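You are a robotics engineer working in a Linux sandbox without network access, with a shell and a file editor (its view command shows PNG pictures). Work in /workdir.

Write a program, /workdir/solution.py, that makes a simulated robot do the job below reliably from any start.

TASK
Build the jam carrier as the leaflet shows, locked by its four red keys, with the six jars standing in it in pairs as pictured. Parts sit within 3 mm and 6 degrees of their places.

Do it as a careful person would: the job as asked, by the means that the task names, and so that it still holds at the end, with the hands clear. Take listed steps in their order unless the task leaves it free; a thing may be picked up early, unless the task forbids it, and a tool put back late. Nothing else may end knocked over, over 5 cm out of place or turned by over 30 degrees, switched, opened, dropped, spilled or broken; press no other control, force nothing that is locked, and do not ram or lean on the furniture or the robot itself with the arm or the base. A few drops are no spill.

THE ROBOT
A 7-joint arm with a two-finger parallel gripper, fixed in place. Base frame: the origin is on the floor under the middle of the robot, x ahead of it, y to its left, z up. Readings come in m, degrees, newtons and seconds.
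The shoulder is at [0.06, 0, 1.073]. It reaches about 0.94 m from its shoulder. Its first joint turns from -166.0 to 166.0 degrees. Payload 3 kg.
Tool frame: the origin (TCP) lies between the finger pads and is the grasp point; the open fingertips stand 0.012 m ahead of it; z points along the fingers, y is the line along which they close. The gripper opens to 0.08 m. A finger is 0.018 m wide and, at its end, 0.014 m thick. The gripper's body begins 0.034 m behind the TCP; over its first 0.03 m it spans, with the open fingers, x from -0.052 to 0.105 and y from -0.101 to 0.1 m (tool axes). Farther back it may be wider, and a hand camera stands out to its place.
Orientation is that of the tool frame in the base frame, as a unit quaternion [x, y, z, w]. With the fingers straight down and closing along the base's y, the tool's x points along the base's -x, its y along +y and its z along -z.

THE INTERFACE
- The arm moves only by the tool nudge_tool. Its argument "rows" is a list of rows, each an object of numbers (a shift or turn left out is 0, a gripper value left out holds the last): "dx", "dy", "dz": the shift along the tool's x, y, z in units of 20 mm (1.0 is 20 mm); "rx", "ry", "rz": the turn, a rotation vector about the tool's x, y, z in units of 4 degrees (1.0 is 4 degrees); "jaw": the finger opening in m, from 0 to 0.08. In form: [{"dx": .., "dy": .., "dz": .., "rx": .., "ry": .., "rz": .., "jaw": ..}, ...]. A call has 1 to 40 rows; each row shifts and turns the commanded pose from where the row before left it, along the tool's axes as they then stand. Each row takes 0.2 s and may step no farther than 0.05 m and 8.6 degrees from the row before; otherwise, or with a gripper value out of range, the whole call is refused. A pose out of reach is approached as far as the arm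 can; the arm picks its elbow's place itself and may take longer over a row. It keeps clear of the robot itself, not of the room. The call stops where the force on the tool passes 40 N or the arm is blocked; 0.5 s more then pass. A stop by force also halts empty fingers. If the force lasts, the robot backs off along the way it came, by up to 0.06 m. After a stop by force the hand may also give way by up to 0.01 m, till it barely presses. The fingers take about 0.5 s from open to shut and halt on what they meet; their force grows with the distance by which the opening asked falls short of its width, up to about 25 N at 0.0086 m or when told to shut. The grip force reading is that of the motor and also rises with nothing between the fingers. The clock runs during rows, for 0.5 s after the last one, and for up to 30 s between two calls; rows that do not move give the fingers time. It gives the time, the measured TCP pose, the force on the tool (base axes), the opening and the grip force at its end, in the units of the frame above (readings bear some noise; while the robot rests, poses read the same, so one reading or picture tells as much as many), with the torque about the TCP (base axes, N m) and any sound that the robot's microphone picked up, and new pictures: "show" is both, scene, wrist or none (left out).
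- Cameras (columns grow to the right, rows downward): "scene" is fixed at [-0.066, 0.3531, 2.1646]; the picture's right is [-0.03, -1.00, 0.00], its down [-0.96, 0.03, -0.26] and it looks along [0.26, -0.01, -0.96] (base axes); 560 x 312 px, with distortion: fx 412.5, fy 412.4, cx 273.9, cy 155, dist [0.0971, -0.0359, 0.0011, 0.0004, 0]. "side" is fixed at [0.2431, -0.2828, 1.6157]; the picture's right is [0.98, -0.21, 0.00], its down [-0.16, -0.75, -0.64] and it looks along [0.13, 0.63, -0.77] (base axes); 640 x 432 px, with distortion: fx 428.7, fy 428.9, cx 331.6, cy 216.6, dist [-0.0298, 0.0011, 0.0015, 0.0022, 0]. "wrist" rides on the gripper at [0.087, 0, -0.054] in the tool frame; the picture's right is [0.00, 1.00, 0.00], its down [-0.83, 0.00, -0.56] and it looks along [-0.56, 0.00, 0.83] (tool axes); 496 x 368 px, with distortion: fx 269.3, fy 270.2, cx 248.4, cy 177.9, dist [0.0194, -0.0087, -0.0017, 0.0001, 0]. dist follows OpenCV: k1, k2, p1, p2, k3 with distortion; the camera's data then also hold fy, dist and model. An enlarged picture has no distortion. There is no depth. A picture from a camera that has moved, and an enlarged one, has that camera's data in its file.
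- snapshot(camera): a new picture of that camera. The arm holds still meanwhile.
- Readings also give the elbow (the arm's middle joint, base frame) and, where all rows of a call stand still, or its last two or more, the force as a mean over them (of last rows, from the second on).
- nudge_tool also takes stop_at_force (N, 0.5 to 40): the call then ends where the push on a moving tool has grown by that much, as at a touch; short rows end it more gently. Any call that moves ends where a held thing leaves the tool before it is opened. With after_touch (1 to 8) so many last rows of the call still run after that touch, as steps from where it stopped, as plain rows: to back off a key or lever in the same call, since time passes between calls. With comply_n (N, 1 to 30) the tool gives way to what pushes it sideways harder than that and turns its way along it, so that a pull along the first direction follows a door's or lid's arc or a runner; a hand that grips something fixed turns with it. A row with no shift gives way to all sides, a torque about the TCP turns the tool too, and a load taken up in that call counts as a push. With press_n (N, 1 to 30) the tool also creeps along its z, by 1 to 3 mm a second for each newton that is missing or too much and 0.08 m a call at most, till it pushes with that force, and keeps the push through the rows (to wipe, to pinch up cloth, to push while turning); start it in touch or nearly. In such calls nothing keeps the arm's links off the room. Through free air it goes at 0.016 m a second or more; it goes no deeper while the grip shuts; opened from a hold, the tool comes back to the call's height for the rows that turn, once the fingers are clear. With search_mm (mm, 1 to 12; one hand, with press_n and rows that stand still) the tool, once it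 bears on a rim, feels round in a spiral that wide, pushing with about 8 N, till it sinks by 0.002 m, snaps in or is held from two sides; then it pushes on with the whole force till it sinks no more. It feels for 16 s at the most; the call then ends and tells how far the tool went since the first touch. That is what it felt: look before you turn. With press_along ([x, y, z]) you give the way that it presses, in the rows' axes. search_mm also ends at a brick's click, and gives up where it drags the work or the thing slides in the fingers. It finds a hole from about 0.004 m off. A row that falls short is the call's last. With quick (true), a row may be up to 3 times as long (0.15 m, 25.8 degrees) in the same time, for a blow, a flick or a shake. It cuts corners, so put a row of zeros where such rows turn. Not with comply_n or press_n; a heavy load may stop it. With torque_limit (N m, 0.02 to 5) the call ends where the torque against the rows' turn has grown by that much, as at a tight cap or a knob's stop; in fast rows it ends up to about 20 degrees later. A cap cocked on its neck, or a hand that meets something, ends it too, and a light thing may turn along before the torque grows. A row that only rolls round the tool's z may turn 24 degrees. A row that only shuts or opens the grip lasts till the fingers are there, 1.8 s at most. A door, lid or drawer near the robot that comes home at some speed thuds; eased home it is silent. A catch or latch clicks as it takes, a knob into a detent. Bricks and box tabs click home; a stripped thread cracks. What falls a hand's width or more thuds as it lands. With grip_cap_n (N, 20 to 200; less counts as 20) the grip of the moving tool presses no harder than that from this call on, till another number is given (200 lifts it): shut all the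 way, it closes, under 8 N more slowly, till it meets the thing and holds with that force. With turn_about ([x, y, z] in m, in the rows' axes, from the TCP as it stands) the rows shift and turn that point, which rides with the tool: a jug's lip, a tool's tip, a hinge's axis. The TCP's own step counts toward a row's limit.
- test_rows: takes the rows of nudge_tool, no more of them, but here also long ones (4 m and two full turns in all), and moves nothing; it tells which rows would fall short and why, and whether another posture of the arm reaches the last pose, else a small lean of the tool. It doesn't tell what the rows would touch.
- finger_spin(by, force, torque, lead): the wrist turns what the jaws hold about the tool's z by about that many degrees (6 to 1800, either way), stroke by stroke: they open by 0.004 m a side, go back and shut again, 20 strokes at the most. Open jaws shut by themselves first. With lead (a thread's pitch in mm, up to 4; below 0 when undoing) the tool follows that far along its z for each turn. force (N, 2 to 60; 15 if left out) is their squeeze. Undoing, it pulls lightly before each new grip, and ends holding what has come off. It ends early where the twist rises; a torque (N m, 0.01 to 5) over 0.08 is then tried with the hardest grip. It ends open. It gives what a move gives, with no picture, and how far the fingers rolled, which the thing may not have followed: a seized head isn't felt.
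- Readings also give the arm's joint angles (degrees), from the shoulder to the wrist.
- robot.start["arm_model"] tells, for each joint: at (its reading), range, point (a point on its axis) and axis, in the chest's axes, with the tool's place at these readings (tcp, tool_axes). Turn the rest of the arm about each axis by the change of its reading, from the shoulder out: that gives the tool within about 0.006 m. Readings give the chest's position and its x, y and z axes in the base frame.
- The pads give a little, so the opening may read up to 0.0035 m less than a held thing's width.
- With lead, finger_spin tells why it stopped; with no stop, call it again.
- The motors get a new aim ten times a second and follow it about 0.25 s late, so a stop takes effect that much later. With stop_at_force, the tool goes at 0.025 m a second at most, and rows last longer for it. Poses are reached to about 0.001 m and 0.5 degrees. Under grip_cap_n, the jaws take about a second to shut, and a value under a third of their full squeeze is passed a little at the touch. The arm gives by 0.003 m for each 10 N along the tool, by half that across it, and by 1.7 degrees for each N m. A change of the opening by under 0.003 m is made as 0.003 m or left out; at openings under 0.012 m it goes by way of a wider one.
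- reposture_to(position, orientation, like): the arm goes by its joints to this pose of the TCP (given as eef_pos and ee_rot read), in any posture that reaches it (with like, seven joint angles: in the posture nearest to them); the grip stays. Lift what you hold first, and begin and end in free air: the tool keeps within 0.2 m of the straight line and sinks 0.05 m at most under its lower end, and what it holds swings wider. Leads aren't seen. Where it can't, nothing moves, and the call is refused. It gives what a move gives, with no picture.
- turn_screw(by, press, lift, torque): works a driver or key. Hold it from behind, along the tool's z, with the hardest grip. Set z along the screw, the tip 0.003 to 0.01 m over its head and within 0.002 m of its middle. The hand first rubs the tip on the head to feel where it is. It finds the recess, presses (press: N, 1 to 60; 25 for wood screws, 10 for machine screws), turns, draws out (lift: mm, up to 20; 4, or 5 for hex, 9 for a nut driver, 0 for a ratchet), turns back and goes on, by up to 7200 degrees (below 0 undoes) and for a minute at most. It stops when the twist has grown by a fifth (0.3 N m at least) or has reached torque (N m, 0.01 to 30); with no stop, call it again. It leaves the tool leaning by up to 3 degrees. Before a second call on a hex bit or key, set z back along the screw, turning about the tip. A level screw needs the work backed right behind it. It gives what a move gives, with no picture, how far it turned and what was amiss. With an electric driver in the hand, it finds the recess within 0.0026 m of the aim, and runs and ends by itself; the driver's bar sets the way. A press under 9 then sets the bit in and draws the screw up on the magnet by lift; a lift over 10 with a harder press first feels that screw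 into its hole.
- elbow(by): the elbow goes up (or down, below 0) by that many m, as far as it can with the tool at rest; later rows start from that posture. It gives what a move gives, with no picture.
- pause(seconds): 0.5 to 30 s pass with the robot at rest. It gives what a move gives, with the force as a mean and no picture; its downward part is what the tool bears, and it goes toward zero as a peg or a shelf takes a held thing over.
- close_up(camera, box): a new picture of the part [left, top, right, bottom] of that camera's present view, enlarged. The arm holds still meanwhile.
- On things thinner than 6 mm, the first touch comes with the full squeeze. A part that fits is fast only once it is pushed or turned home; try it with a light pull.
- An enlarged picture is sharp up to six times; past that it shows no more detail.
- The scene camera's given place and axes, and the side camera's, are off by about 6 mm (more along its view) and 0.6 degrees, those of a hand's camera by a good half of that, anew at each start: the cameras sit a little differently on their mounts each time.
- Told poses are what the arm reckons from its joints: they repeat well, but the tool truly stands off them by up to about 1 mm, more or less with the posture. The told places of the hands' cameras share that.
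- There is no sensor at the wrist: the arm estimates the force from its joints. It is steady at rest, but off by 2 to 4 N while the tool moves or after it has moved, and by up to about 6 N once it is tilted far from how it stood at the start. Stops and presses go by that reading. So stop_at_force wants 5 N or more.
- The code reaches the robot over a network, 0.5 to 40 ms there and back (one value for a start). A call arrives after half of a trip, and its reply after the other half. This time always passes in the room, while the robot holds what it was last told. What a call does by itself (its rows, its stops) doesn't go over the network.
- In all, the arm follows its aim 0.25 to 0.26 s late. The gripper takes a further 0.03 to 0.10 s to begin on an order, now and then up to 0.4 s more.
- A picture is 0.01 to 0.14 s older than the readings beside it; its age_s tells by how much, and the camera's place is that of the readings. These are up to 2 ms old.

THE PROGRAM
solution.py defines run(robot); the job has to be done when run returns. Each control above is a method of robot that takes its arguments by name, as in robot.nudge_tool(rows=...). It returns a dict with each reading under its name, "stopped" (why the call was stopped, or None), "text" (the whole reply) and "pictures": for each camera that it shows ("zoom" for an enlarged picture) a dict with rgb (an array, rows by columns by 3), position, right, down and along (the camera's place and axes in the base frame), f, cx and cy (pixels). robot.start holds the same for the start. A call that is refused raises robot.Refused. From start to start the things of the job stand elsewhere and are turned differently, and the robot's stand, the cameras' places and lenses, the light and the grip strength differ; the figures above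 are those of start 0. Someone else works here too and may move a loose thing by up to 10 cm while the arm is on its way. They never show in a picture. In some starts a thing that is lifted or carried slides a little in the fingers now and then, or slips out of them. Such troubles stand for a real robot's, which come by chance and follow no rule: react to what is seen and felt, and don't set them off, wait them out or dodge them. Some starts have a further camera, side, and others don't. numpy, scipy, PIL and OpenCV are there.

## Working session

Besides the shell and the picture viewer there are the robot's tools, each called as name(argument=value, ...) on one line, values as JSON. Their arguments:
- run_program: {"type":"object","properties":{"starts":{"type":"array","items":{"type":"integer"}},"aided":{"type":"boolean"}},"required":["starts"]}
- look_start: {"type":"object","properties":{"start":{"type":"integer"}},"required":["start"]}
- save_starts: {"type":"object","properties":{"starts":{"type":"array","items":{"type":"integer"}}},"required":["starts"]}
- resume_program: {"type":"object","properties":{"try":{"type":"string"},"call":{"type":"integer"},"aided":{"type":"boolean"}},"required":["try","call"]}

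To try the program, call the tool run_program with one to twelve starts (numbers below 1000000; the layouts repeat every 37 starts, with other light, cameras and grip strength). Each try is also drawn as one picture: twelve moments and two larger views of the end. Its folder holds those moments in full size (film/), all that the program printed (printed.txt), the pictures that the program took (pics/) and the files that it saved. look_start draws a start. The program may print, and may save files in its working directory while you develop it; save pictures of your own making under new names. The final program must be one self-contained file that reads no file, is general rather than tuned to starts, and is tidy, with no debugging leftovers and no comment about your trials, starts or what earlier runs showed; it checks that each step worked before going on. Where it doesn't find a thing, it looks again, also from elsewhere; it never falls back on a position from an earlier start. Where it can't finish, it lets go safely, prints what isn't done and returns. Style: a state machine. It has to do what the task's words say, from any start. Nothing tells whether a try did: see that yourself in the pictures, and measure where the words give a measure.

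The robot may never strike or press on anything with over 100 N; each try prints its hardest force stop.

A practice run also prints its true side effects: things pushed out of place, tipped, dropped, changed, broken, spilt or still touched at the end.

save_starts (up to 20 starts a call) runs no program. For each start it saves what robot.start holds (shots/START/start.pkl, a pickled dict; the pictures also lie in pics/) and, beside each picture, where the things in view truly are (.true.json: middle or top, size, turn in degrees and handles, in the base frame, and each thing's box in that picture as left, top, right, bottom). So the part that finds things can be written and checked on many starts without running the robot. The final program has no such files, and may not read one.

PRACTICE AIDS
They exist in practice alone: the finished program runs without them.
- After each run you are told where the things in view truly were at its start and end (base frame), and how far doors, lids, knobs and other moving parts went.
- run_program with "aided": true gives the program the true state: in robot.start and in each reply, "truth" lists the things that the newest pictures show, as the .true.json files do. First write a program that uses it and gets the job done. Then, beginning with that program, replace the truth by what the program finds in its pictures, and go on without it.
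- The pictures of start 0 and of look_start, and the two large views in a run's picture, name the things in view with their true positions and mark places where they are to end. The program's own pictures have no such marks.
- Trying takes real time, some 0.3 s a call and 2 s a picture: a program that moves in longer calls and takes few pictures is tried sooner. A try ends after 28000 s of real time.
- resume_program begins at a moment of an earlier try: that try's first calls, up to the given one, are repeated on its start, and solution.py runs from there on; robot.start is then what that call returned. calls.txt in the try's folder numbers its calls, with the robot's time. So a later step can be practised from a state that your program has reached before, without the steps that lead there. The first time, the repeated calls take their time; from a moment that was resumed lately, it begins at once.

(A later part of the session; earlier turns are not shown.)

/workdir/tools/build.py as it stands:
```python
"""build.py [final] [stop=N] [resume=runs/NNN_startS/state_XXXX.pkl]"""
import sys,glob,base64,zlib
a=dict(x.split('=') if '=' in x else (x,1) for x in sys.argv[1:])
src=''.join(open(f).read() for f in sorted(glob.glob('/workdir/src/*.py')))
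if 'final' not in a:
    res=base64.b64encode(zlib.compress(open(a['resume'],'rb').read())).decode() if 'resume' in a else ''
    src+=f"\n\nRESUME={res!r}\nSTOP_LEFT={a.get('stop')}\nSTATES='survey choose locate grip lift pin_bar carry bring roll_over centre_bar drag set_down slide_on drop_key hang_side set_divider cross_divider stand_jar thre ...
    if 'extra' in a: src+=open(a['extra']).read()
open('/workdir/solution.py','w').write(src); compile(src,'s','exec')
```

```bash
cd /workdir && cat src/e_plan.py
```

```text
# ---------------------------------------------------------------- planning

HOVER = 100.0
TABLE_MARGIN = 90.0
MOVABLE = {RED_KEY: 2.0, HANDLE_BAR: 4.0, **{jar: 2.0 for jar in JARS}}
# The room that building needs, in the carrier's frame: half length, half width and the height that may stand there.
ROOM = ((160, 90, 0), (255, 25, 0), (195, 115, 48), (130, 175, 85))
LATE_ROOM = ((140, 90, 0), (130, 175, 85))
FLOOR_ROOM = ((131, 28, 0), (94, 72, 0))
CARRIER_ROOM = ((125, 84, 0),)
BAR_SHOVES = dict(push_bar=Hold(0, grasp(71, 17), 20), centre_bar=Hold(0, grasp(0, 17), 20))
KEY_TOOL, DIVIDER_TOOL = grasp(-116.5, 46, -41), spin(Z, 90) @ grasp(35, 71, 48)


class Step:
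    """A part to be built in. Each goal is a seat in the carrier and the pose at which the part is lowered.

    `askew` are ways to hold it off that pose while it is brought there; `within` is how near its seat it must be seen.
    """

    def __init__(self, kind, method, seats, away=0.0, proud=0.0, turns=None, room=LATE_ROOM, askew=(UPRIGHT,), within=3.0):
        self.kind, self.method, self.room, self.askew, self.within = kind, method, room, askew, within
        self.goals = [(end @ seat @ turn, end @ shift(-away, 0, proud) @ seat @ turn)
                      for end, seat in seats for turn in turns or kind.turns]


THREAD_BAR, PUSH_BAR, CENTRE_BAR = [
    Step(HANDLE_BAR, method, [(end, shift(x, 0, 128)) for end in BOTH_WAYS], away, turns=[UPRIGHT])
    for method, x, away in (('thread_bar', -95, 148), ('push_bar', 0, 0), ('centre_bar', 0, 0))]


def leaflet_steps():
    """The steps in the leaflet's order, but for those of the bar, which come before the last two keys."""
    def pair(kind, method, seat, **options):
        return [Step(kind, method, [(end, seat)], **options) for end in BOTH_WAYS]

    return (pair(CARRIER_END, 'slide_on', shift(-95) @ spin(Z, 90), away=47, room=ROOM)
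            + pair(RED_KEY, 'drop_key', shift(-108.5, 0, 4), proud=4, turns=[UPRIGHT], room=ROOM, askew=[shift(-6)], within=6)
            + pair(CARRIER_SIDE, 'hang_side', shift(0, 64, 24))
            + [Step(LONG_DIVIDER, 'set_divider', [(UPRIGHT, shift(0, 0, 18))], askew=[spin(Z, 14), spin(Z, -14)])]
            + pair(SHORT_DIVIDER, 'cross_divider', shift(30.4, 0, 24) @ spin(Z, 90), proud=8)
            + [Step(JARS[k], 'stand_jar', [(UPRIGHT, shift(61 * (k - 1), y, 24))], within=5) for k in (1, 0, 2) for y in (-32, 32)]
            + pair(RED_KEY, 'pin_bar', shift(-108.5, 0, 124), proud=3, turns=[UPRIGHT], within=6))


class Move:
    """A thing, the hold on it and where it is lowered: in the carrier for a step, else on the table."""

    def __init__(self, thing, hold, entry, method, step=None, seat=None):
        self.thing, self.turn, self.hold, self.width = thing, thing.kind.turns[hold.turn], hold.pose, hold.width
        self.entry, self.method, self.step, self.seat = entry, method, step, seat


def intrusion(points, T, room):
    """How deep each point reaches into the room of a carrier standing at T."""
    x, y, z = np.moveaxis(np.abs(apply(inv(T), points)), -1, 0)
    return np.max([np.where(z >= height, np.minimum(length - x, width - y), -99) for length, width, height in room], 0)


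class Planner:
    def __init__(self, world, kinematics):
        self.world, self.kinematics = world, kinematics
        self.lean_strains = {}
        self.site, self.room, self.lane, self.stuck = None, ROOM, [], []

    def costs(self, tools, gaps, obstacles, rises=(0, 15, 40, 70, HOVER), least=0.8):
        """For each pose of the tool, what it costs to come down to it; infinite where it can't."""
        q, spare = self.kinematics.solve(tools)
        above, spare_above = self.kinematics.solve([shifted(T, rises[-1] * Z) for T in tools])
        spare = np.where(np.abs(above - q)[:, 4:].max(1) < 50, np.minimum(spare, spare_above), -1)
        joints, gaps = self.kinematics.forward(q)[1], np.broadcast_to(gaps, len(tools))
        costs = np.full(len(tools), np.inf)
        for k in np.flatnonzero(spare > 2):
            room = obstacles.arm_clearance(joints[k])
            for rise in rises:
                if room > least:
                    room = min(room, obstacles.clearance(shifted(tools[k], rise * Z), gaps[k]))
            if room > least:
                costs[k] = max(8 - room, 0) ** 2 / 8 + max(14 - spare[k], 0) ** 2 / 40 + max(abs(q[k, 4]) - 70, 0) / 40
        return costs

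    def narrow(self, holds, poses, room, obstacles, choice):
        """The holds that work on a part at one of the poses, the cheapest first; that pose's number is noted as `choice`."""
        if not holds:
            return []
        costs = self.costs([T @ hold.pose for hold in holds for T in poses], [hold.width + room for hold in holds for _ in poses],
                           obstacles).reshape(len(holds), -1)
        return sorted((hold._replace(cost=hold.cost + cost.min(), **{choice: cost.argmin()})
                       for hold, cost in zip(holds, costs) if cost.min() < np.inf), key=lambda hold: hold.cost)

    def picks(self, holds, kind, T, obstacles):
        return self.narrow(holds, [T @ turn for turn in kind.turns], JAW_ROOM, obstacles, 'turn')

    def next_move(self, step, may_drag):
        """What to do next toward a step: clear the site, drag the floor there, regrip the part or build it in."""
        world = self.world
        self.site, hold = self.best_site() if may_drag else (world.floor.pose, None)
        path = [] if hold is None else self.drag_path(self.site)
        self.lane = [apply(T, FLOOR.cloud[::5]) for T in path]
        for thing in self.movable():
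            points = apply(thing.pose, thing.shape.cloud)
            in_lane = any(intrusion(points, T, FLOOR_ROOM).max() > 0 for T in path[1:])
            hemmed = may_drag and intrusion(apply(thing.pose, thing.kind.reach), self.site, CARRIER_ROOM).max() > 0
            in_way = in_lane or intrusion(points, self.site, step.room[:1]).max() > 8
            if in_way or hemmed or intrusion(points, self.site, step.room).max() > (0 if may_drag else 8):
                for self.room in [step.room] + [step.room[:1]] * bool(in_way):
                    move = self.aside(thing) or self.make_room(thing)
                    if move:
                        return move
                if in_way and may_drag and thing not in self.stuck:
                    self.stuck.append(thing)
                    return self.next_move(step, may_drag)
                if in_way:
                    self.room = FLOOR_ROOM
                    return self.aside(thing) if in_lane else None
        self.room = step.room
        if hold is not None:
            return Move(world.floor, hold, self.site, 'drag')
        if step.method in BAR_SHOVES:
            return self.shove(step)
        loose = [t for t in world.of(step.kind) if t.seat is None]
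        fallen = [t for t in loose if t.stance]
        return (self.build(step, fallen) if 0 < len(fallen) < len(loose) else None) or self.build(step, loose)

    def movable(self):
        return [t for t in self.world.things if t.kind in MOVABLE and t.seat is None]

    def shove(self, step):
        """A move that takes the bar as it hangs in the carrier, to slide it along."""
        bar, hold, options = self.world.bar, BAR_SHOVES[step.method], []
        for seat, entry in step.goals:
            turn = np.argmin([apart(bar.seat @ turn, seat)[1] for turn in bar.kind.turns])
            if step is CENTRE_BAR or (inv(seat) @ bar.seat)[0, 3] < 0:
                cost = self.costs([bar.pose @ bar.kind.turns[turn] @ hold.pose], hold.width + JAW_ROOM, self.world.obstacles())
                options.append((cost[0], Move(bar, hold._replace(turn=turn), entry, step.method, step, seat)))
        return min(options, key=lambda option: option[0])[1]

    def build(self, step, loose):
        """A move that builds one of these things in, or else brings one nearer to that."""
        world, kind = self.world, step.kind
        arrivals = self.narrow(kind.grasps, [world.floor.pose @ entry for _, entry in step.goals], 4, world.obstacles(*loose), 'goal')
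        options = [(hold.cost + np.linalg.norm(thing.middle - self.kinematics.shoulder) / 100, thing, hold)
                   for thing in loose for hold in self.picks(arrivals, kind, thing.pose, world.obstacles())[:1]]
        if options:
            _, thing, hold = min(options, key=lambda option: option[0])
            seat, entry = step.goals[hold.goal]
            return Move(thing, hold, entry, step.method, step, seat)
        loose.sort(key=lambda t: t.stance)
        for attempt, thing in itertools.product((self.aside, self.make_room), loose if arrivals else ()):
            move = attempt(thing, arrivals)
            if move:
                return move
        return None

    def grid(self, pitch):
        """Places on the table within easy reach."""
        span = np.arange(-760, 761, pitch)
        places = np.array([(x, y, 0) for x in span for y in span if 330 < np.hypot(x, y) < 750], float)
        places += np.r_[self.kinematics.shoulder[:2], self.world.table]
        return places[self.world.inside(places, TABLE_MARGIN) > 0]

    def spots(self, thing, rest, avoid):
        """Poses on free parts of the table, outside the room of the site, the roomiest first."""
        world = self.world
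        others = np.vstack([apply(T, shape.cloud[::3]) for shape, T in world.bodies(thing)] + self.lane + list(avoid))
        tree = cKDTree(others[:, :2])
        places = self.grid(25)
        places = places[tree.query(places[:, :2])[0] > 25]
        centred = shift(*-apply(rest, thing.shape.middle)[:2]) @ rest
        outline = apply(centred, thing.shape.cloud[::9])
        ranked = []
        for yaw in range(0, 1 if thing.kind in JARS and rest is UPRIGHT else 360, 30):
            points = apply(spin(Z, yaw), outline) + places[:, None]
            room = tree.query(points[..., :2])[0].min(1)
            reach = apply(spin(Z, yaw) @ centred, thing.kind.reach) + places[:, None]
            depth = np.maximum(intrusion(points, self.site, self.room).max(1), intrusion(reach, self.site, CARRIER_ROOM).max(1))
            free = (room > 14) & (depth < -8) & (world.inside(points, TABLE_MARGIN).min(1) > -10)
            cost = 0.05 * np.linalg.norm(places - thing.middle, axis=1) - np.minimum(room, 90)
            ranked += [(cost[k], shift(*places[k]) @ spin(Z, yaw) @ centred) for k in np.flatnonzero(free)]
        return [T for _, T in sorted(ranked, key=lambda spot: spot[0])][:150]

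    def slots(self, thing, rest):
        """Free poses in the slots of the rack."""
        rack = self.world.of(RACK_OF_SIDES)[0]
        centred = shift(*-apply(rest, thing.shape.middle)[:2]) @ rest
        leeway = 132 - apply(centred, thing.shape.corners)[:, 0].max()
        tree = cKDTree(self.world.obstacles(thing, rack).points)
        poses = [rack.pose @ shift(share * leeway, y, 8) @ turn @ centred
                 for share in (0, 0.5, -0.5, 0.9, -0.9) for y in SLOTS[thing.kind] for turn in BOTH_WAYS]
        return [T for T in poses if tree.query(apply(T, thing.shape.cloud))[0].min() > 10]

    def aside(self, thing, onward=None, avoid=(), ignoring=()):
        """A move that takes a thing from where it is and parks it."""
        picks = self.picks(thing.kind.grasps + thing.kind.regrips, thing.kind, thing.pose, self.world.obstacles(*ignoring))
        return self.park(thing, picks, onward, avoid, ignoring)

    def park(self, thing, holds, onward=None, avoid=(), ignoring=()):
        """A move that puts a thing down in the handiest rest that one of the holds allows.

        With `onward`, it goes where one of those holds can take it or, if it is not yet upright, where it can be turned further.
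        """
        def suiting(rests, choice):
            return [hold for hold in choice if any(bare.clearance(rest @ turn @ hold.pose, hold.width + 10) > 1.5
                                                   for rest in rests for turn in BOTH_WAYS)]

        kind = thing.kind
        obstacles, bare = self.world.obstacles(thing, *ignoring), Obstacles([], -8 * (kind in SLOTS))
        for number, rest in enumerate(kind.rests[:thing.stance + 1]):
            slotted, fitting = kind in SLOTS and number < 2, suiting([rest], holds)
            following = suiting(kind.rests[:number], suiting([rest], kind.regrips)) if number else (onward or [])[:8]
            for spot in (self.slots(thing, rest) if slotted else self.spots(thing, rest, avoid)) if fitting else ():
                if onward and following and not self.picks(following, kind, spot, obstacles):
                    continue
                for hold in self.narrow(fitting[:8], [spot @ T for T in kind.turns], 10, obstacles, 'goal')[:1]:
                    return Move(thing, hold, spot @ kind.turns[hold.goal], 'slot_in' if slotted else 'set_down')
        return None

    def make_room(self, thing, onward=None):
        """A move that takes away something that keeps the hand from this thing."""
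        near = sorted((t for t in self.movable() if t is not thing),
                      key=lambda t: np.linalg.norm(apply(t.pose, t.shape.cloud) - thing.middle, axis=1).min())[:4]
        ring = np.array([thing.middle + r * level(a) for r in (50, 100) for a in range(0, 360, 20)])
        for group in [g for size in (1, 2, 3) for g in itertools.combinations(near, size)]:
            for blocker in group if self.aside(thing, onward, ignoring=group) else ():
                move = self.aside(blocker, avoid=[ring])
                if move:
                    return move
        return None

    def best_site(self):
        """Where to build: the floor's pose there, and the grasp that drags it there if it has to move."""
        world, floor = self.world, self.world.floor
        things = [t for t in world.things if t is not floor and t.kind is not CARRIER_END]
        clouds = [np.vstack([apply(t.pose, t.shape.rim[::14, :3]), t.corners]) for t in things]
        points, first = np.vstack(clouds), np.cumsum([0] + [len(c) for c in clouds[:-1]])
        reaches = np.vstack([apply(t.pose, t.kind.reach) for t in things])
        prices = np.array([MOVABLE.get(t.kind, 1000.0) + 100 * (t in self.stuck) for t in things])
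        feet = np.array([(x, y, 0) for x in (-150, 150) for y in (-80, 80)])

        def price(depths):
            return np.where(depths > 0, prices, 0.3 * np.clip(1 + depths / 15, 0, 1)).sum()

        def depths_in(T):
            return np.maximum(np.maximum.reduceat(intrusion(points, T, ROOM), first),
                              intrusion(reaches, T, CARRIER_ROOM).reshape(len(things), -1).max(1))

        sites = [floor.pose] + [shift(*place) @ spin(Z, heading(floor.pose[:3, 0]) + turn)
                                for place in self.grid(20) if np.linalg.norm(place - floor.pose[:3, 3]) < 280
                                for turn in range(-130, 131, 10)]
        sites = [T for T in sites if T is floor.pose or world.inside(apply(T, feet)).min() > -15]
        costs = np.array([price(depths_in(T)) + (0 if T is floor.pose else 1.5 + np.dot(apart(T, floor.pose), (0.005, 0.012)))
                          for T in sites])
        fixed = world.obstacles(floor, *[t for t in world.things if t.kind in MOVABLE or t.kind is CARRIER_END])
        best = (np.inf, floor.pose, None)
        for k in np.argsort(costs):
            T = sites[k]
            if costs[k] >= min(best[0], 500):
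                break
            cost = costs[k] + self.lean_strain(T)
            cost += self.strain(T, fixed) if cost < best[0] else 0
            if cost >= best[0]:
                continue
            if T is floor.pose:
                best = (cost, T, None)
                continue
            path = self.drag_path(T)
            swept = np.max([intrusion(points, step, FLOOR_ROOM) for step in path[1:]], 0)
            depths = np.maximum(depths_in(T), np.maximum.reduceat(swept, first))
            cost += price(depths) - price(depths_in(T))
            obstacles = world.obstacles(floor, *[t for t, depth in zip(things, depths) if depth > 0])
            for hold in CARRIER_FLOOR.grasps if cost < best[0] else ():
                tools = [step @ hold.pose for step in path]
                if np.ptp(self.kinematics.solve(tools)[0][:, 6]) < 180:
                    strain = self.costs(tools, hold.width + JAW_ROOM, obstacles, rises=(0, 40, HOVER), least=4).max()
                    best = min(best, (cost + strain / 4, T, hold), key=lambda site: site[0])
        return best[1:]

    def drag_path(self, site):
        """The floor's poses from where it lies to a site."""
        start = self.world.floor.pose
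        way, turn = site[:3, 3] - start[:3, 3], wrap(heading(site[:3, 0]) - heading(start[:3, 0]))
        return [shifted(start, share * way) @ spin(Z, share * turn) for share in np.linspace(0, 1, 9)]

    def lean_strain(self, site):
        """What it costs the arm to lean in to the keys and dividers; it only depends on the site's reach and turn."""
        outward = (site[:3, 3] - self.kinematics.shoulder) * (1, 1, 0)
        reach, turn = 15 * round(np.linalg.norm(outward) / 15), 5 * round(wrap(heading(site[:3, 0]) - heading(outward), 180) / 5)
        if (reach, turn) not in self.lean_strains:
            T = shift(self.kinematics.shoulder[0] + reach, self.kinematics.shoulder[1], self.world.table) @ spin(Z, turn)
            tools = [T @ end @ tool for tool in (KEY_TOOL, DIVIDER_TOOL) for end in BOTH_WAYS]
            costs = self.costs(tools, 20, Obstacles([], self.world.table - 10), (0, HOVER))
            flips = 0.02 * np.abs(self.kinematics.solve(tools)[0][:, 2])
            self.lean_strains[reach, turn] = (costs + flips)[:2].sum() + (costs + flips)[2:].min()
        return self.lean_strains[reach, turn]

    def strain(self, site, obstacles):
        """What the poses cost that leave the arm the least choice."""
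        keys = [site @ end @ KEY_TOOL for end in BOTH_WAYS]
        sides = [site @ end @ shift(0, 64, 24) @ turn @ grasp(-33, 38) for end in BOTH_WAYS for turn in BOTH_WAYS]
        ends = [site @ end @ shift(-142, 0, 0) @ spin(Z, a) @ grasp(0, 152) for end in BOTH_WAYS for a in (90, -90)]
        bars = [site @ end @ shift(x, 0, 128) @ grasp(-20, 15) for end in BOTH_WAYS for x in (-245, 90)]
        costs = self.costs(keys + sides + ends + bars, 20, obstacles)
        for k in (10, 12):
            if obstacles.clearance(bars[k - 10], 20, (BAR, inv(grasp(-20, 15)))) < 15:
                costs[k] = np.inf
        return 0.2 * costs[:2].sum() + costs[2:10].reshape(4, 2).min(1).sum() + costs[10:].reshape(2, 2).max(1).min()

    def view(self, target, distance, azimuths, elevations, thing=None):
        """The first of these views on a place that the arm can take, unless a later one shows much more of the thing."""
        tools = [shift(*target) @ spin(Z, azimuth) @ DOWN @ spin(Y, elevation - 55.8) @ shift(*-apply(CAMERA, distance * Z))
                 for azimuth in azimuths for elevation in elevations]
        costs = self.costs(tools, 80, self.world.obstacles(), rises=(0,), least=15)
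        tools = [tool for tool, cost in zip(tools, costs) if cost < 1 and self.near_enough(apply(tool, (0, 0, -120)))]
        if thing is None or not tools:
            return tools[0] if tools else None
        points = apply(thing.pose, thing.shape.skin[::3])
        hidden = np.array([hidden_by(self.world.bodies(thing), points, (tool @ CAMERA)[:3, 3]).mean() for tool in tools])
        return tools[np.argmax(hidden < hidden.min() + 0.15)]

    def near_enough(self, point):
        """Whether a point is near enough to the robot or to the things for no wall to be feared there."""
        return self.world.outline is None or np.linalg.norm((point - self.kinematics.shoulder)[:2]) < 520 \
            or self.world.inside(point, 170) > 0

    def route(self, start, joints, goal, gap, obstacles, load=None):
        """A way from start to goal that is clear of everything and as low as may be, or None.

        It has poses that lead up, joint angles that lead across, and poses that lead down.
        """
        def room(T):
            return obstacles.clearance(T, gap, load)

        kinematics = self.kinematics
        arrival = kinematics.solve([goal])[0][0]
        for rise in (None, 0, 40, 90, 150, 220, 300) if obstacles.clearance(goal, gap) > 0 else ():
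            height = max(start[2, 3], goal[2, 3]) + (rise or 0)
            (up, first), (over, last) = [self.lifted(T, q, T[2, 3] if rise is None else height)
                                         for T, q in ((start, joints), (goal, arrival))]
            ascent, sweep, descent = self.line(start, up), self.sweep(first, last), self.line(over, goal)
            across, arms = kinematics.forward(sweep[1:])[:2]
            sag = 50 * Z * (abs(last[4] - first[4]) > 90)
            if all(room(T) > min(room(end) - 1.5, 20) for end, leg in ((start, ascent), (goal, descent)) for T in leg) \
                    and all(room(shifted(T, -sag)) > 22 and obstacles.arm_clearance(arm) > 5 for T, arm in zip(across, arms)):
                return ascent[-1::-2][::-1], sweep, descent[-1::-2][::-1]
        return None

    def lifted(self, T, joints, height):
        """The pose raised to a height and drawn in as far as the arm's reach asks, with its joint angles."""
        inward = unit((self.kinematics.shoulder - T[:3, 3]) * (1, 1, 0))
        tools = [shifted(T, (height - T[2, 3]) * Z + drawn * inward) for drawn in range(0, 300, 20)]
        q, spare = self.kinematics.settle(tools, [joints] * len(tools))
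        best = np.argmax(spare > min(spare.max(), 0) - 4)
        return tools[best], q[best]

    @staticmethod
    def line(start, goal):
        count = int(np.ceil(apart(start, goal)[0] / 19 - 0.001))
        return [between(start, goal, (k + 1) / count) for k in range(count)]

    def sweep(self, first, last):
        """Even steps of the joints, each a small one for the tool."""
        dense = self.kinematics.forward(np.linspace(first, last, 60))[0]
        steps = np.array([apart(a, b) for a, b in zip(dense, dense[1:])])
        return np.linspace(first, last, int(np.max(steps / (19, 3.7)) * len(steps)) + 2)
```

```bash
cd /workdir && python tools/build.py extra=exp/x_drop.py && python -c "import runpy; runpy.run_path('solution.py')" && tail -5 solution.py
```

```text
        _lose(self, list(arm.kinematics.forward(sweep[min(k + 1, len(sweep) - 1):][:4])[0]))
    arm.follow = follow
    return _bring0(self)
Job.lift, Job.bring = _lift1, _bring1
SEED = 0
```

run_program(starts=[17,4,12,2,5,13,19])

```text
start 17: the program ran to its end; ended at 386 s after 231 calls; force stops 0; side effects: none; picture: runs/021_start17/film.png
truly, at the start (base frame, m): carrier floor middle [0.413, 0.491, 0.752], turned 49.0 degrees; carrier end middle [0.277, 0.791, 0.827], turned -34.0 degrees; carrier side middle [0.16, 0.634, 0.771], turned -48.0 degrees; short divider middle [0.053, 0.633, 0.766], turned -48.0 degrees; carrier end middle [0.305, 0.832, 0.827], turned -34.0 degrees; carrier side middle [0.19, 0.661, 0.771], turned -48.0 degrees; short divider middle [0.149, 0.528, 0.766], turned -48.0 degrees; long divider middle [0.131, 0.607, 0.769], turned -48.0 degrees; handle bar middle [0.277, 0.34, 0.748], turned -43.0 degrees; wooden key middle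 [0.625, 0.284, 0.759], turned -21.0 degrees; wooden key middle [0.55, 0.216, 0.759], turned 22.0 degrees; wooden key middle [0.453, 0.157, 0.759], turned 133.0 degrees; wooden key middle [0.658, 0.062, 0.759], turned 31.0 degrees; damson jam jar middle [0.687, 0.329, 0.777], turned -141.0 degrees; damson jam jar middle [0.487, 0.32, 0.777], turned 125.0 degrees; quince jam jar middle [0.678, 0.132, 0.777], turned -132.0 degrees
truly, at the end (base frame, m): carrier floor middle [0.501, 0.538, 0.752], turned -32.0 degrees; carrier end middle [0.4, 0.698, 0.745], turned -135.0 degrees; carrier side middle [0.16, 0.634, 0.771], turned -48.0 degrees; short divider middle [0.053, 0.633, 0.766], turned -48.0 degrees; carrier end middle [0.392, 0.688, 0.763], turned -116.0 degrees; carrier side middle [0.19, 0.661, 0.771], turned -48.0 degrees; short divider middle [0.149, 0.528, 0.766], turned -48.0 degrees; long divider middle [0.131, 0.607, 0.769], turned -48.0 degrees; handle bar middle [0.277, 0.34, 0.748], turned -43.0 degrees; wooden key middle [0.625, 0.284, 0.759], turned -21.0 degrees; wooden key middle [0.55, 0.216, 0.759], turned 22.0 degrees; wooden key middle [0.453, 0.157, 0.759], turned 133.0 degrees; wooden key middle [0.658, 0.062, 0.759], turned 31.0 degrees; damson jam jar middle [0.687, 0.329, 0.777], turned -141.0 degrees; damson jam jar middle [0.487, 0.32, 0.777], turned 125.0 degrees; quince jam jar middle [0.678, 0.132, 0.777], turned -132.0 degrees
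Stopped because the end is not to be found. Not done: end, end, key, key, side, side, long divider, short divider, short divider, quince jar, quince jar, damson jar, damson jar, tomato jar, tomato jar, key, key, bar
steps left 17 troubles 8

start 4: the program ran to its end; ended at 932 s after 679 calls; force stops 0; side effects: none; picture: runs/021_start4/film.png
truly, at the start (base frame, m): carrier floor middle [0.534, 0.508, 0.752], turned 133.0 degrees; carrier end middle [0.354, 0.66, 0.827], turned -45.0 degrees; carrier side middle [0.198, 0.614, 0.771], turned -50.0 degrees; short divider middle [0.092, 0.616, 0.766], turned -50.0 degrees; carrier end middle [0.39, 0.695, 0.827], turned -45.0 degrees; carrier side middle [0.229, 0.64, 0.771], turned -50.0 degrees; short divider middle [0.183, 0.508, 0.766], turned -50.0 degrees; long divider middle [0.168, 0.588, 0.769], turned -50.0 degrees; handle bar middle [0.409, 0.352, 0.748], turned -174.0 degrees; wooden key middle [0.467, 0.245, 0.759], turned -59.0 degrees; wooden key middle [0.51, 0.111, 0.759], turned 58.0 degrees; wooden key middle [0.514, 0.072, 0.759], turned -83.0 degrees; wooden key middle [0.687, 0.106, 0.759], turned -137.0 degrees; damson jam jar middle [0.723, 0.219, 0.777], turned -94.0 degrees; damson jam jar middle [0.574, 0.279, 0.777], turned -133.0 degrees; quince jam jar middle [0.696, 0.019, 0.777], turned -35.0 degrees
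truly, at the end (base frame, m): carrier floor middle [0.64, 0.362, 0.752], turned 115.0 degrees; carrier end middle [0.68, 0.275, 0.819], turned 25.0 degrees; carrier side middle [0.582, 0.335, 0.787], turned -65.0 degrees; short divider middle [0.092, 0.617, 0.766], turned -49.0 degrees; carrier end middle [0.601, 0.449, 0.819], turned 25.0 degrees; carrier side middle [0.699, 0.389, 0.787], turned -65.0 degrees; short divider middle [0.184, 0.51, 0.766], turned -49.0 degrees; long divider middle [0.171, 0.594, 0.837], turned -139.0 degrees; handle bar middle [0.409, 0.352, 0.748], turned -174.0 degrees; wooden key middle [0.595, 0.461, 0.763], turned -64.0 degrees; wooden key middle [0.451, 0.49, 0.759], turned 0.0 degrees; wooden key middle [0.685, 0.263, 0.763], turned -65.0 degrees; wooden key middle [0.687, 0.106, 0.759], turned -137.0 degrees; damson jam jar middle [0.799, 0.015, 0.777], turned 153.0 degrees; damson jam jar middle [0.799, 0.115, 0.777], turned 84.0 degrees; quince jam jar middle [0.696, 0.019, 0.777], turned -35.0 degrees
Stopped because the long divider does not go in. Not done: long divider, short divider, short divider, quince jar, quince jar, damson jar, damson jar, tomato jar, tomato jar, key, key, bar
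steps left 11 troubles 13

start 12: the program ran to its end; ended at 398 s after 235 calls; force stops 0; side effects: none; picture: runs/021_start12/film.png
truly, at the start (base frame, m): carrier floor middle [0.422, 0.559, 0.752], turned 147.0 degrees; carrier end middle [0.265, 0.756, 0.827], turned -38.0 degrees; carrier side middle [0.152, 0.701, 0.771], turned -45.0 degrees; short divider middle [0.045, 0.695, 0.766], turned -45.0 degrees; carrier end middle [0.295, 0.796, 0.827], turned -38.0 degrees; carrier side middle [0.18, 0.729, 0.771], turned -45.0 degrees; short divider middle [0.145, 0.594, 0.766], turned -45.0 degrees; long divider middle [0.124, 0.673, 0.769], turned -45.0 degrees; handle bar middle [0.325, 0.452, 0.748], turned -37.0 degrees; wooden key middle [0.482, 0.33, 0.759], turned 143.0 degrees; wooden key middle [0.628, 0.221, 0.759], turned -35.0 degrees; wooden key middle [0.518, 0.167, 0.759], turned -172.0 degrees; wooden key middle [0.595, 0.09, 0.759], turned 114.0 degrees; damson jam jar middle [0.76, 0.386, 0.777], turned -149.0 degrees; damson jam jar middle [0.598, 0.341, 0.777], turned 5.0 degrees; quince jam jar middle [0.739, 0.132, 0.777], turned -19.0 degrees
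truly, at the end (base frame, m): carrier floor middle [0.54, 0.519, 0.752], turned 137.0 degrees; carrier end middle [0.308, 0.718, 0.783], turned -29.0 degrees; carrier side middle [0.152, 0.701, 0.771], turned -45.0 degrees; short divider middle [0.045, 0.695, 0.766], turned -45.0 degrees; carrier end middle [0.304, 0.823, 0.827], turned -29.0 degrees; carrier side middle [0.18, 0.729, 0.771], turned -45.0 degrees; short divider middle [0.145, 0.594, 0.766], turned -45.0 degrees; long divider middle [0.124, 0.673, 0.769], turned -45.0 degrees; handle bar middle [0.325, 0.452, 0.748], turned -37.0 degrees; wooden key middle [0.482, 0.33, 0.759], turned 143.0 degrees; wooden key middle [0.628, 0.221, 0.759], turned -35.0 degrees; wooden key middle [0.518, 0.167, 0.759], turned -172.0 degrees; wooden key middle [0.595, 0.09, 0.759], turned 114.0 degrees; damson jam jar middle [0.76, 0.386, 0.777], turned -149.0 degrees; damson jam jar middle [0.675, 0.04, 0.777], turned -43.0 degrees; quince jam jar middle [0.739, 0.132, 0.777], turned -19.0 degrees
Stopped because the end is not where it was. Not done: end, end, key, key, side, side, long divider, short divider, short divider, quince jar, quince jar, damson jar, damson jar, tomato jar, tomato jar, key, key, bar
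steps left 17 troubles 8

start 2: the program ran to its end; ended at 393 s after 244 calls; force stops 0; side effects: none; picture: runs/021_start2/film.png
truly, at the start (base frame, m): carrier floor middle [0.511, -0.33, 0.752], turned -57.0 degrees; carrier end middle [0.715, -0.249, 0.827], turned -124.0 degrees; carrier side middle [0.645, -0.079, 0.771], turned -140.0 degrees; short divider middle [0.649, 0.027, 0.766], turned -140.0 degrees; carrier end middle [0.756, -0.278, 0.827], turned -124.0 degrees; carrier side middle [0.671, -0.11, 0.771], turned -140.0 degrees; short divider middle [0.539, -0.063, 0.766], turned -140.0 degrees; long divider middle [0.62, -0.049, 0.769], turned -140.0 degrees; handle bar middle [0.285, -0.278, 0.748], turned -141.0 degrees; wooden key middle [0.305, -0.487, 0.759], turned -108.0 degrees; wooden key middle [0.277, -0.383, 0.759], turned -158.0 degrees; wooden key middle [0.073, -0.484, 0.759], turned 61.0 degrees; wooden key middle [0.127, -0.573, 0.748], turned 76.0 degrees; damson jam jar middle [0.419, -0.662, 0.777], turned 123.0 degrees; damson jam jar middle [0.382, -0.409, 0.777], turned -57.0 degrees; quince jam jar middle [0.264, -0.669, 0.777], turned -104.0 degrees
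truly, at the end (base frame, m): carrier floor middle [0.521, -0.457, 0.752], turned -117.0 degrees; carrier end middle [0.477, -0.542, 0.819], turned -27.0 degrees; carrier side middle [0.645, -0.079, 0.771], turned -140.0 degrees; short divider middle [0.649, 0.027, 0.766], turned -140.0 degrees; carrier end middle [0.693, -0.384, 0.787], turned -151.0 degrees; carrier side middle [0.671, -0.11, 0.771], turned -140.0 degrees; short divider middle [0.539, -0.063, 0.766], turned -140.0 degrees; long divider middle [0.62, -0.049, 0.769], turned -140.0 degrees; handle bar middle [0.285, -0.278, 0.748], turned -141.0 degrees; wooden key middle [0.305, -0.487, 0.759], turned -108.0 degrees; wooden key middle [0.277, -0.383, 0.759], turned -158.0 degrees; wooden key middle [0.073, -0.484, 0.759], turned 61.0 degrees; wooden key middle [0.127, -0.573, 0.748], turned 76.0 degrees; damson jam jar middle [0.349, -0.635, 0.777], turned -176.0 degrees; damson jam jar middle [0.382, -0.409, 0.777], turned -57.0 degrees; quince jam jar middle [0.264, -0.669, 0.777], turned -104.0 degrees
Stopped because the end is not to be found. Not done: end, key, key, side, side, long divider, short divider, short divider, quince jar, quince jar, damson jar, damson jar, tomato jar, tomato jar, key, key, bar
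steps left 16 troubles 8

start 5: the program ran to its end; ended at 540 s after 363 calls; force stops 0; side effects: none; picture: runs/021_start5/film.png
truly, at the start (base frame, m): carrier floor middle [0.44, 0.484, 0.752], turned 136.0 degrees; carrier end middle [0.254, 0.722, 0.827], turned -32.0 degrees; carrier side middle [0.109, 0.682, 0.771], turned -40.0 degrees; short divider middle [0.003, 0.666, 0.766], turned -40.0 degrees; carrier end middle [0.28, 0.765, 0.827], turned -32.0 degrees; carrier side middle [0.135, 0.712, 0.771], turned -40.0 degrees; short divider middle [0.113, 0.575, 0.766], turned -40.0 degrees; long divider middle [0.084, 0.651, 0.769], turned -40.0 degrees; handle bar middle [0.279, 0.374, 0.748], turned -44.0 degrees; wooden key middle [0.556, 0.263, 0.759], turned 126.0 degrees; wooden key middle [0.391, 0.266, 0.759], turned 69.0 degrees; wooden key middle [0.496, 0.306, 0.759], turned 53.0 degrees; wooden key middle [0.565, 0.089, 0.763], turned -45.0 degrees; damson jam jar middle [0.679, 0.278, 0.777], turned -80.0 degrees; damson jam jar middle [0.623, 0.342, 0.777], turned 47.0 degrees; quince jam jar middle [0.721, 0.131, 0.777], turned 118.0 degrees
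truly, at the end (base frame, m): carrier floor middle [0.46, 0.503, 0.752], turned 146.0 degrees; carrier end middle [0.381, 0.557, 0.819], turned -124.0 degrees; carrier side middle [0.395, 0.632, 0.763], turned -156.0 degrees; short divider middle [0.004, 0.666, 0.766], turned -40.0 degrees; carrier end middle [0.539, 0.45, 0.819], turned -124.0 degrees; carrier side middle [0.496, 0.556, 0.787], turned 146.0 degrees; short divider middle [0.113, 0.575, 0.766], turned -40.0 degrees; long divider middle [0.084, 0.651, 0.769], turned -40.0 degrees; handle bar middle [0.279, 0.374, 0.748], turned -44.0 degrees; wooden key middle [0.556, 0.263, 0.759], turned 126.0 degrees; wooden key middle [0.369, 0.564, 0.763], turned 145.0 degrees; wooden key middle [0.496, 0.306, 0.759], turned 53.0 degrees; wooden key middle [0.55, 0.442, 0.763], turned -36.0 degrees; damson jam jar middle [0.679, 0.278, 0.777], turned -80.0 degrees; damson jam jar middle [0.773, 0.214, 0.777], turned -171.0 degrees; quince jam jar middle [0.721, 0.131, 0.777], turned 118.0 degrees
Stopped because no way is found to bring the side to its place. Not done: side, long divider, short divider, short divider, quince jar, quince jar, damson jar, damson jar, tomato jar, tomato jar, key, key, bar
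steps left 12 troubles 10

start 13: the program ran to its end; ended at 453 s after 264 calls; force stops 1, the hardest at 41 N; side effects: none; picture: runs/021_start13/film.png
truly, at the start (base frame, m): carrier floor middle [0.481, 0.481, 0.752], turned 66.0 degrees; carrier end middle [0.356, 0.686, 0.827], turned -41.0 degrees; carrier side middle [0.196, 0.583, 0.771], turned -48.0 degrees; short divider middle [0.089, 0.582, 0.766], turned -48.0 degrees; carrier end middle [0.389, 0.723, 0.827], turned -41.0 degrees; carrier side middle [0.225, 0.61, 0.771], turned -48.0 degrees; short divider middle [0.184, 0.477, 0.766], turned -48.0 degrees; long divider middle [0.166, 0.556, 0.769], turned -48.0 degrees; handle bar middle [0.37, 0.332, 0.748], turned -40.0 degrees; wooden key middle [0.552, 0.239, 0.759], turned 172.0 degrees; wooden key middle [0.501, 0.22, 0.759], turned -49.0 degrees; wooden key middle [0.612, 0.081, 0.763], turned -45.0 degrees; wooden key middle [0.683, 0.048, 0.763], turned -45.0 degrees; damson jam jar middle [0.697, 0.262, 0.777], turned 12.0 degrees; damson jam jar middle [0.559, 0.316, 0.777], turned 31.0 degrees; quince jam jar middle [0.717, -0.022, 0.777], turned 93.0 degrees
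truly, at the end (base frame, m): carrier floor middle [0.565, 0.459, 0.752], turned 146.0 degrees; carrier end middle [0.61, 0.418, 0.769], turned -106.0 degrees; carrier side middle [0.196, 0.583, 0.771], turned -48.0 degrees; short divider middle [0.089, 0.582, 0.766], turned -48.0 degrees; carrier end middle [0.076, 0.741, 0.819], turned -150.0 degrees; carrier side middle [0.225, 0.61, 0.771], turned -48.0 degrees; short divider middle [0.184, 0.477, 0.766], turned -48.0 degrees; long divider middle [0.166, 0.556, 0.769], turned -48.0 degrees; handle bar middle [0.37, 0.332, 0.748], turned -40.0 degrees; wooden key middle [0.552, 0.239, 0.759], turned 172.0 degrees; wooden key middle [0.501, 0.22, 0.759], turned -49.0 degrees; wooden key middle [0.612, 0.081, 0.763], turned -45.0 degrees; wooden key middle [0.683, 0.048, 0.763], turned -45.0 degrees; damson jam jar middle [0.697, 0.262, 0.777], turned 12.0 degrees; damson jam jar middle [0.774, 0.165, 0.777], turned -107.0 degrees; quince jam jar middle [0.717, -0.022, 0.777], turned 93.0 degrees
Stopped because the hand did not get through: stopped in row 8: the force on the tool passed its limit at 41 N (the readings are from after the stop); the commanded pose is now the measured one. Not done: end, end, key, key, side, side, long divider, short divider, short divider, quince jar, quince jar, damson jar, damson jar, tomato jar, tomato jar, key, key, bar
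steps left 17 troubles 8

start 19: the program ran to its end; ended at 592 s after 351 calls; force stops 0; side effects: none; picture: runs/021_start19/film.png
truly, at the start (base frame, m): carrier floor middle [0.503, 0.469, 0.752], turned -175.0 degrees; carrier end middle [0.297, 0.722, 0.827], turned -8.0 degrees; carrier side middle [0.181, 0.614, 0.771], turned -41.0 degrees; short divider middle [0.074, 0.6, 0.766], turned -41.0 degrees; carrier end middle [0.304, 0.771, 0.827], turned -8.0 degrees; carrier side middle [0.207, 0.644, 0.771], turned -41.0 degrees; short divider middle [0.181, 0.507, 0.766], turned -41.0 degrees; long divider middle [0.154, 0.584, 0.769], turned -41.0 degrees; handle bar middle [0.33, 0.344, 0.748], turned 145.0 degrees; wooden key middle [0.43, 0.226, 0.759], turned 51.0 degrees; wooden key middle [0.523, 0.128, 0.763], turned -49.0 degrees; wooden key middle [0.631, 0.166, 0.759], turned 126.0 degrees; wooden key middle [0.656, 0.082, 0.759], turned 81.0 degrees; damson jam jar middle [0.777, 0.344, 0.777], turned 78.0 degrees; damson jam jar middle [0.564, 0.245, 0.777], turned -32.0 degrees; quince jam jar middle [0.715, 0.166, 0.777], turned -69.0 degrees
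truly, at the end (base frame, m): carrier floor middle [0.523, 0.497, 0.752], turned 145.0 degrees; carrier end middle [0.289, 0.604, 0.788], turned -38.0 degrees; carrier side middle [0.181, 0.614, 0.771], turned -41.0 degrees; short divider middle [0.074, 0.6, 0.766], turned -41.0 degrees; carrier end middle [0.445, 0.552, 0.819], turned 55.0 degrees; carrier side middle [0.206, 0.643, 0.771], turned -41.0 degrees; short divider middle [0.181, 0.507, 0.766], turned -41.0 degrees; long divider middle [0.154, 0.584, 0.769], turned -41.0 degrees; handle bar middle [0.33, 0.344, 0.748], turned 145.0 degrees; wooden key middle [0.43, 0.226, 0.759], turned 51.0 degrees; wooden key middle [0.523, 0.128, 0.763], turned -49.0 degrees; wooden key middle [0.631, 0.166, 0.759], turned 126.0 degrees; wooden key middle [0.656, 0.082, 0.759], turned 81.0 degrees; damson jam jar middle [0.777, 0.344, 0.777], turned 78.0 degrees; damson jam jar middle [0.564, 0.245, 0.777], turned -32.0 degrees; quince jam jar middle [0.715, 0.166, 0.777], turned -69.0 degrees
Stopped because no way is found to bring the end to its place. Not done: end, key, key, side, side, long divider, short divider, short divider, quince jar, quince jar, damson jar, damson jar, tomato jar, tomato jar, key, key, bar
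steps left 16 troubles 11
```

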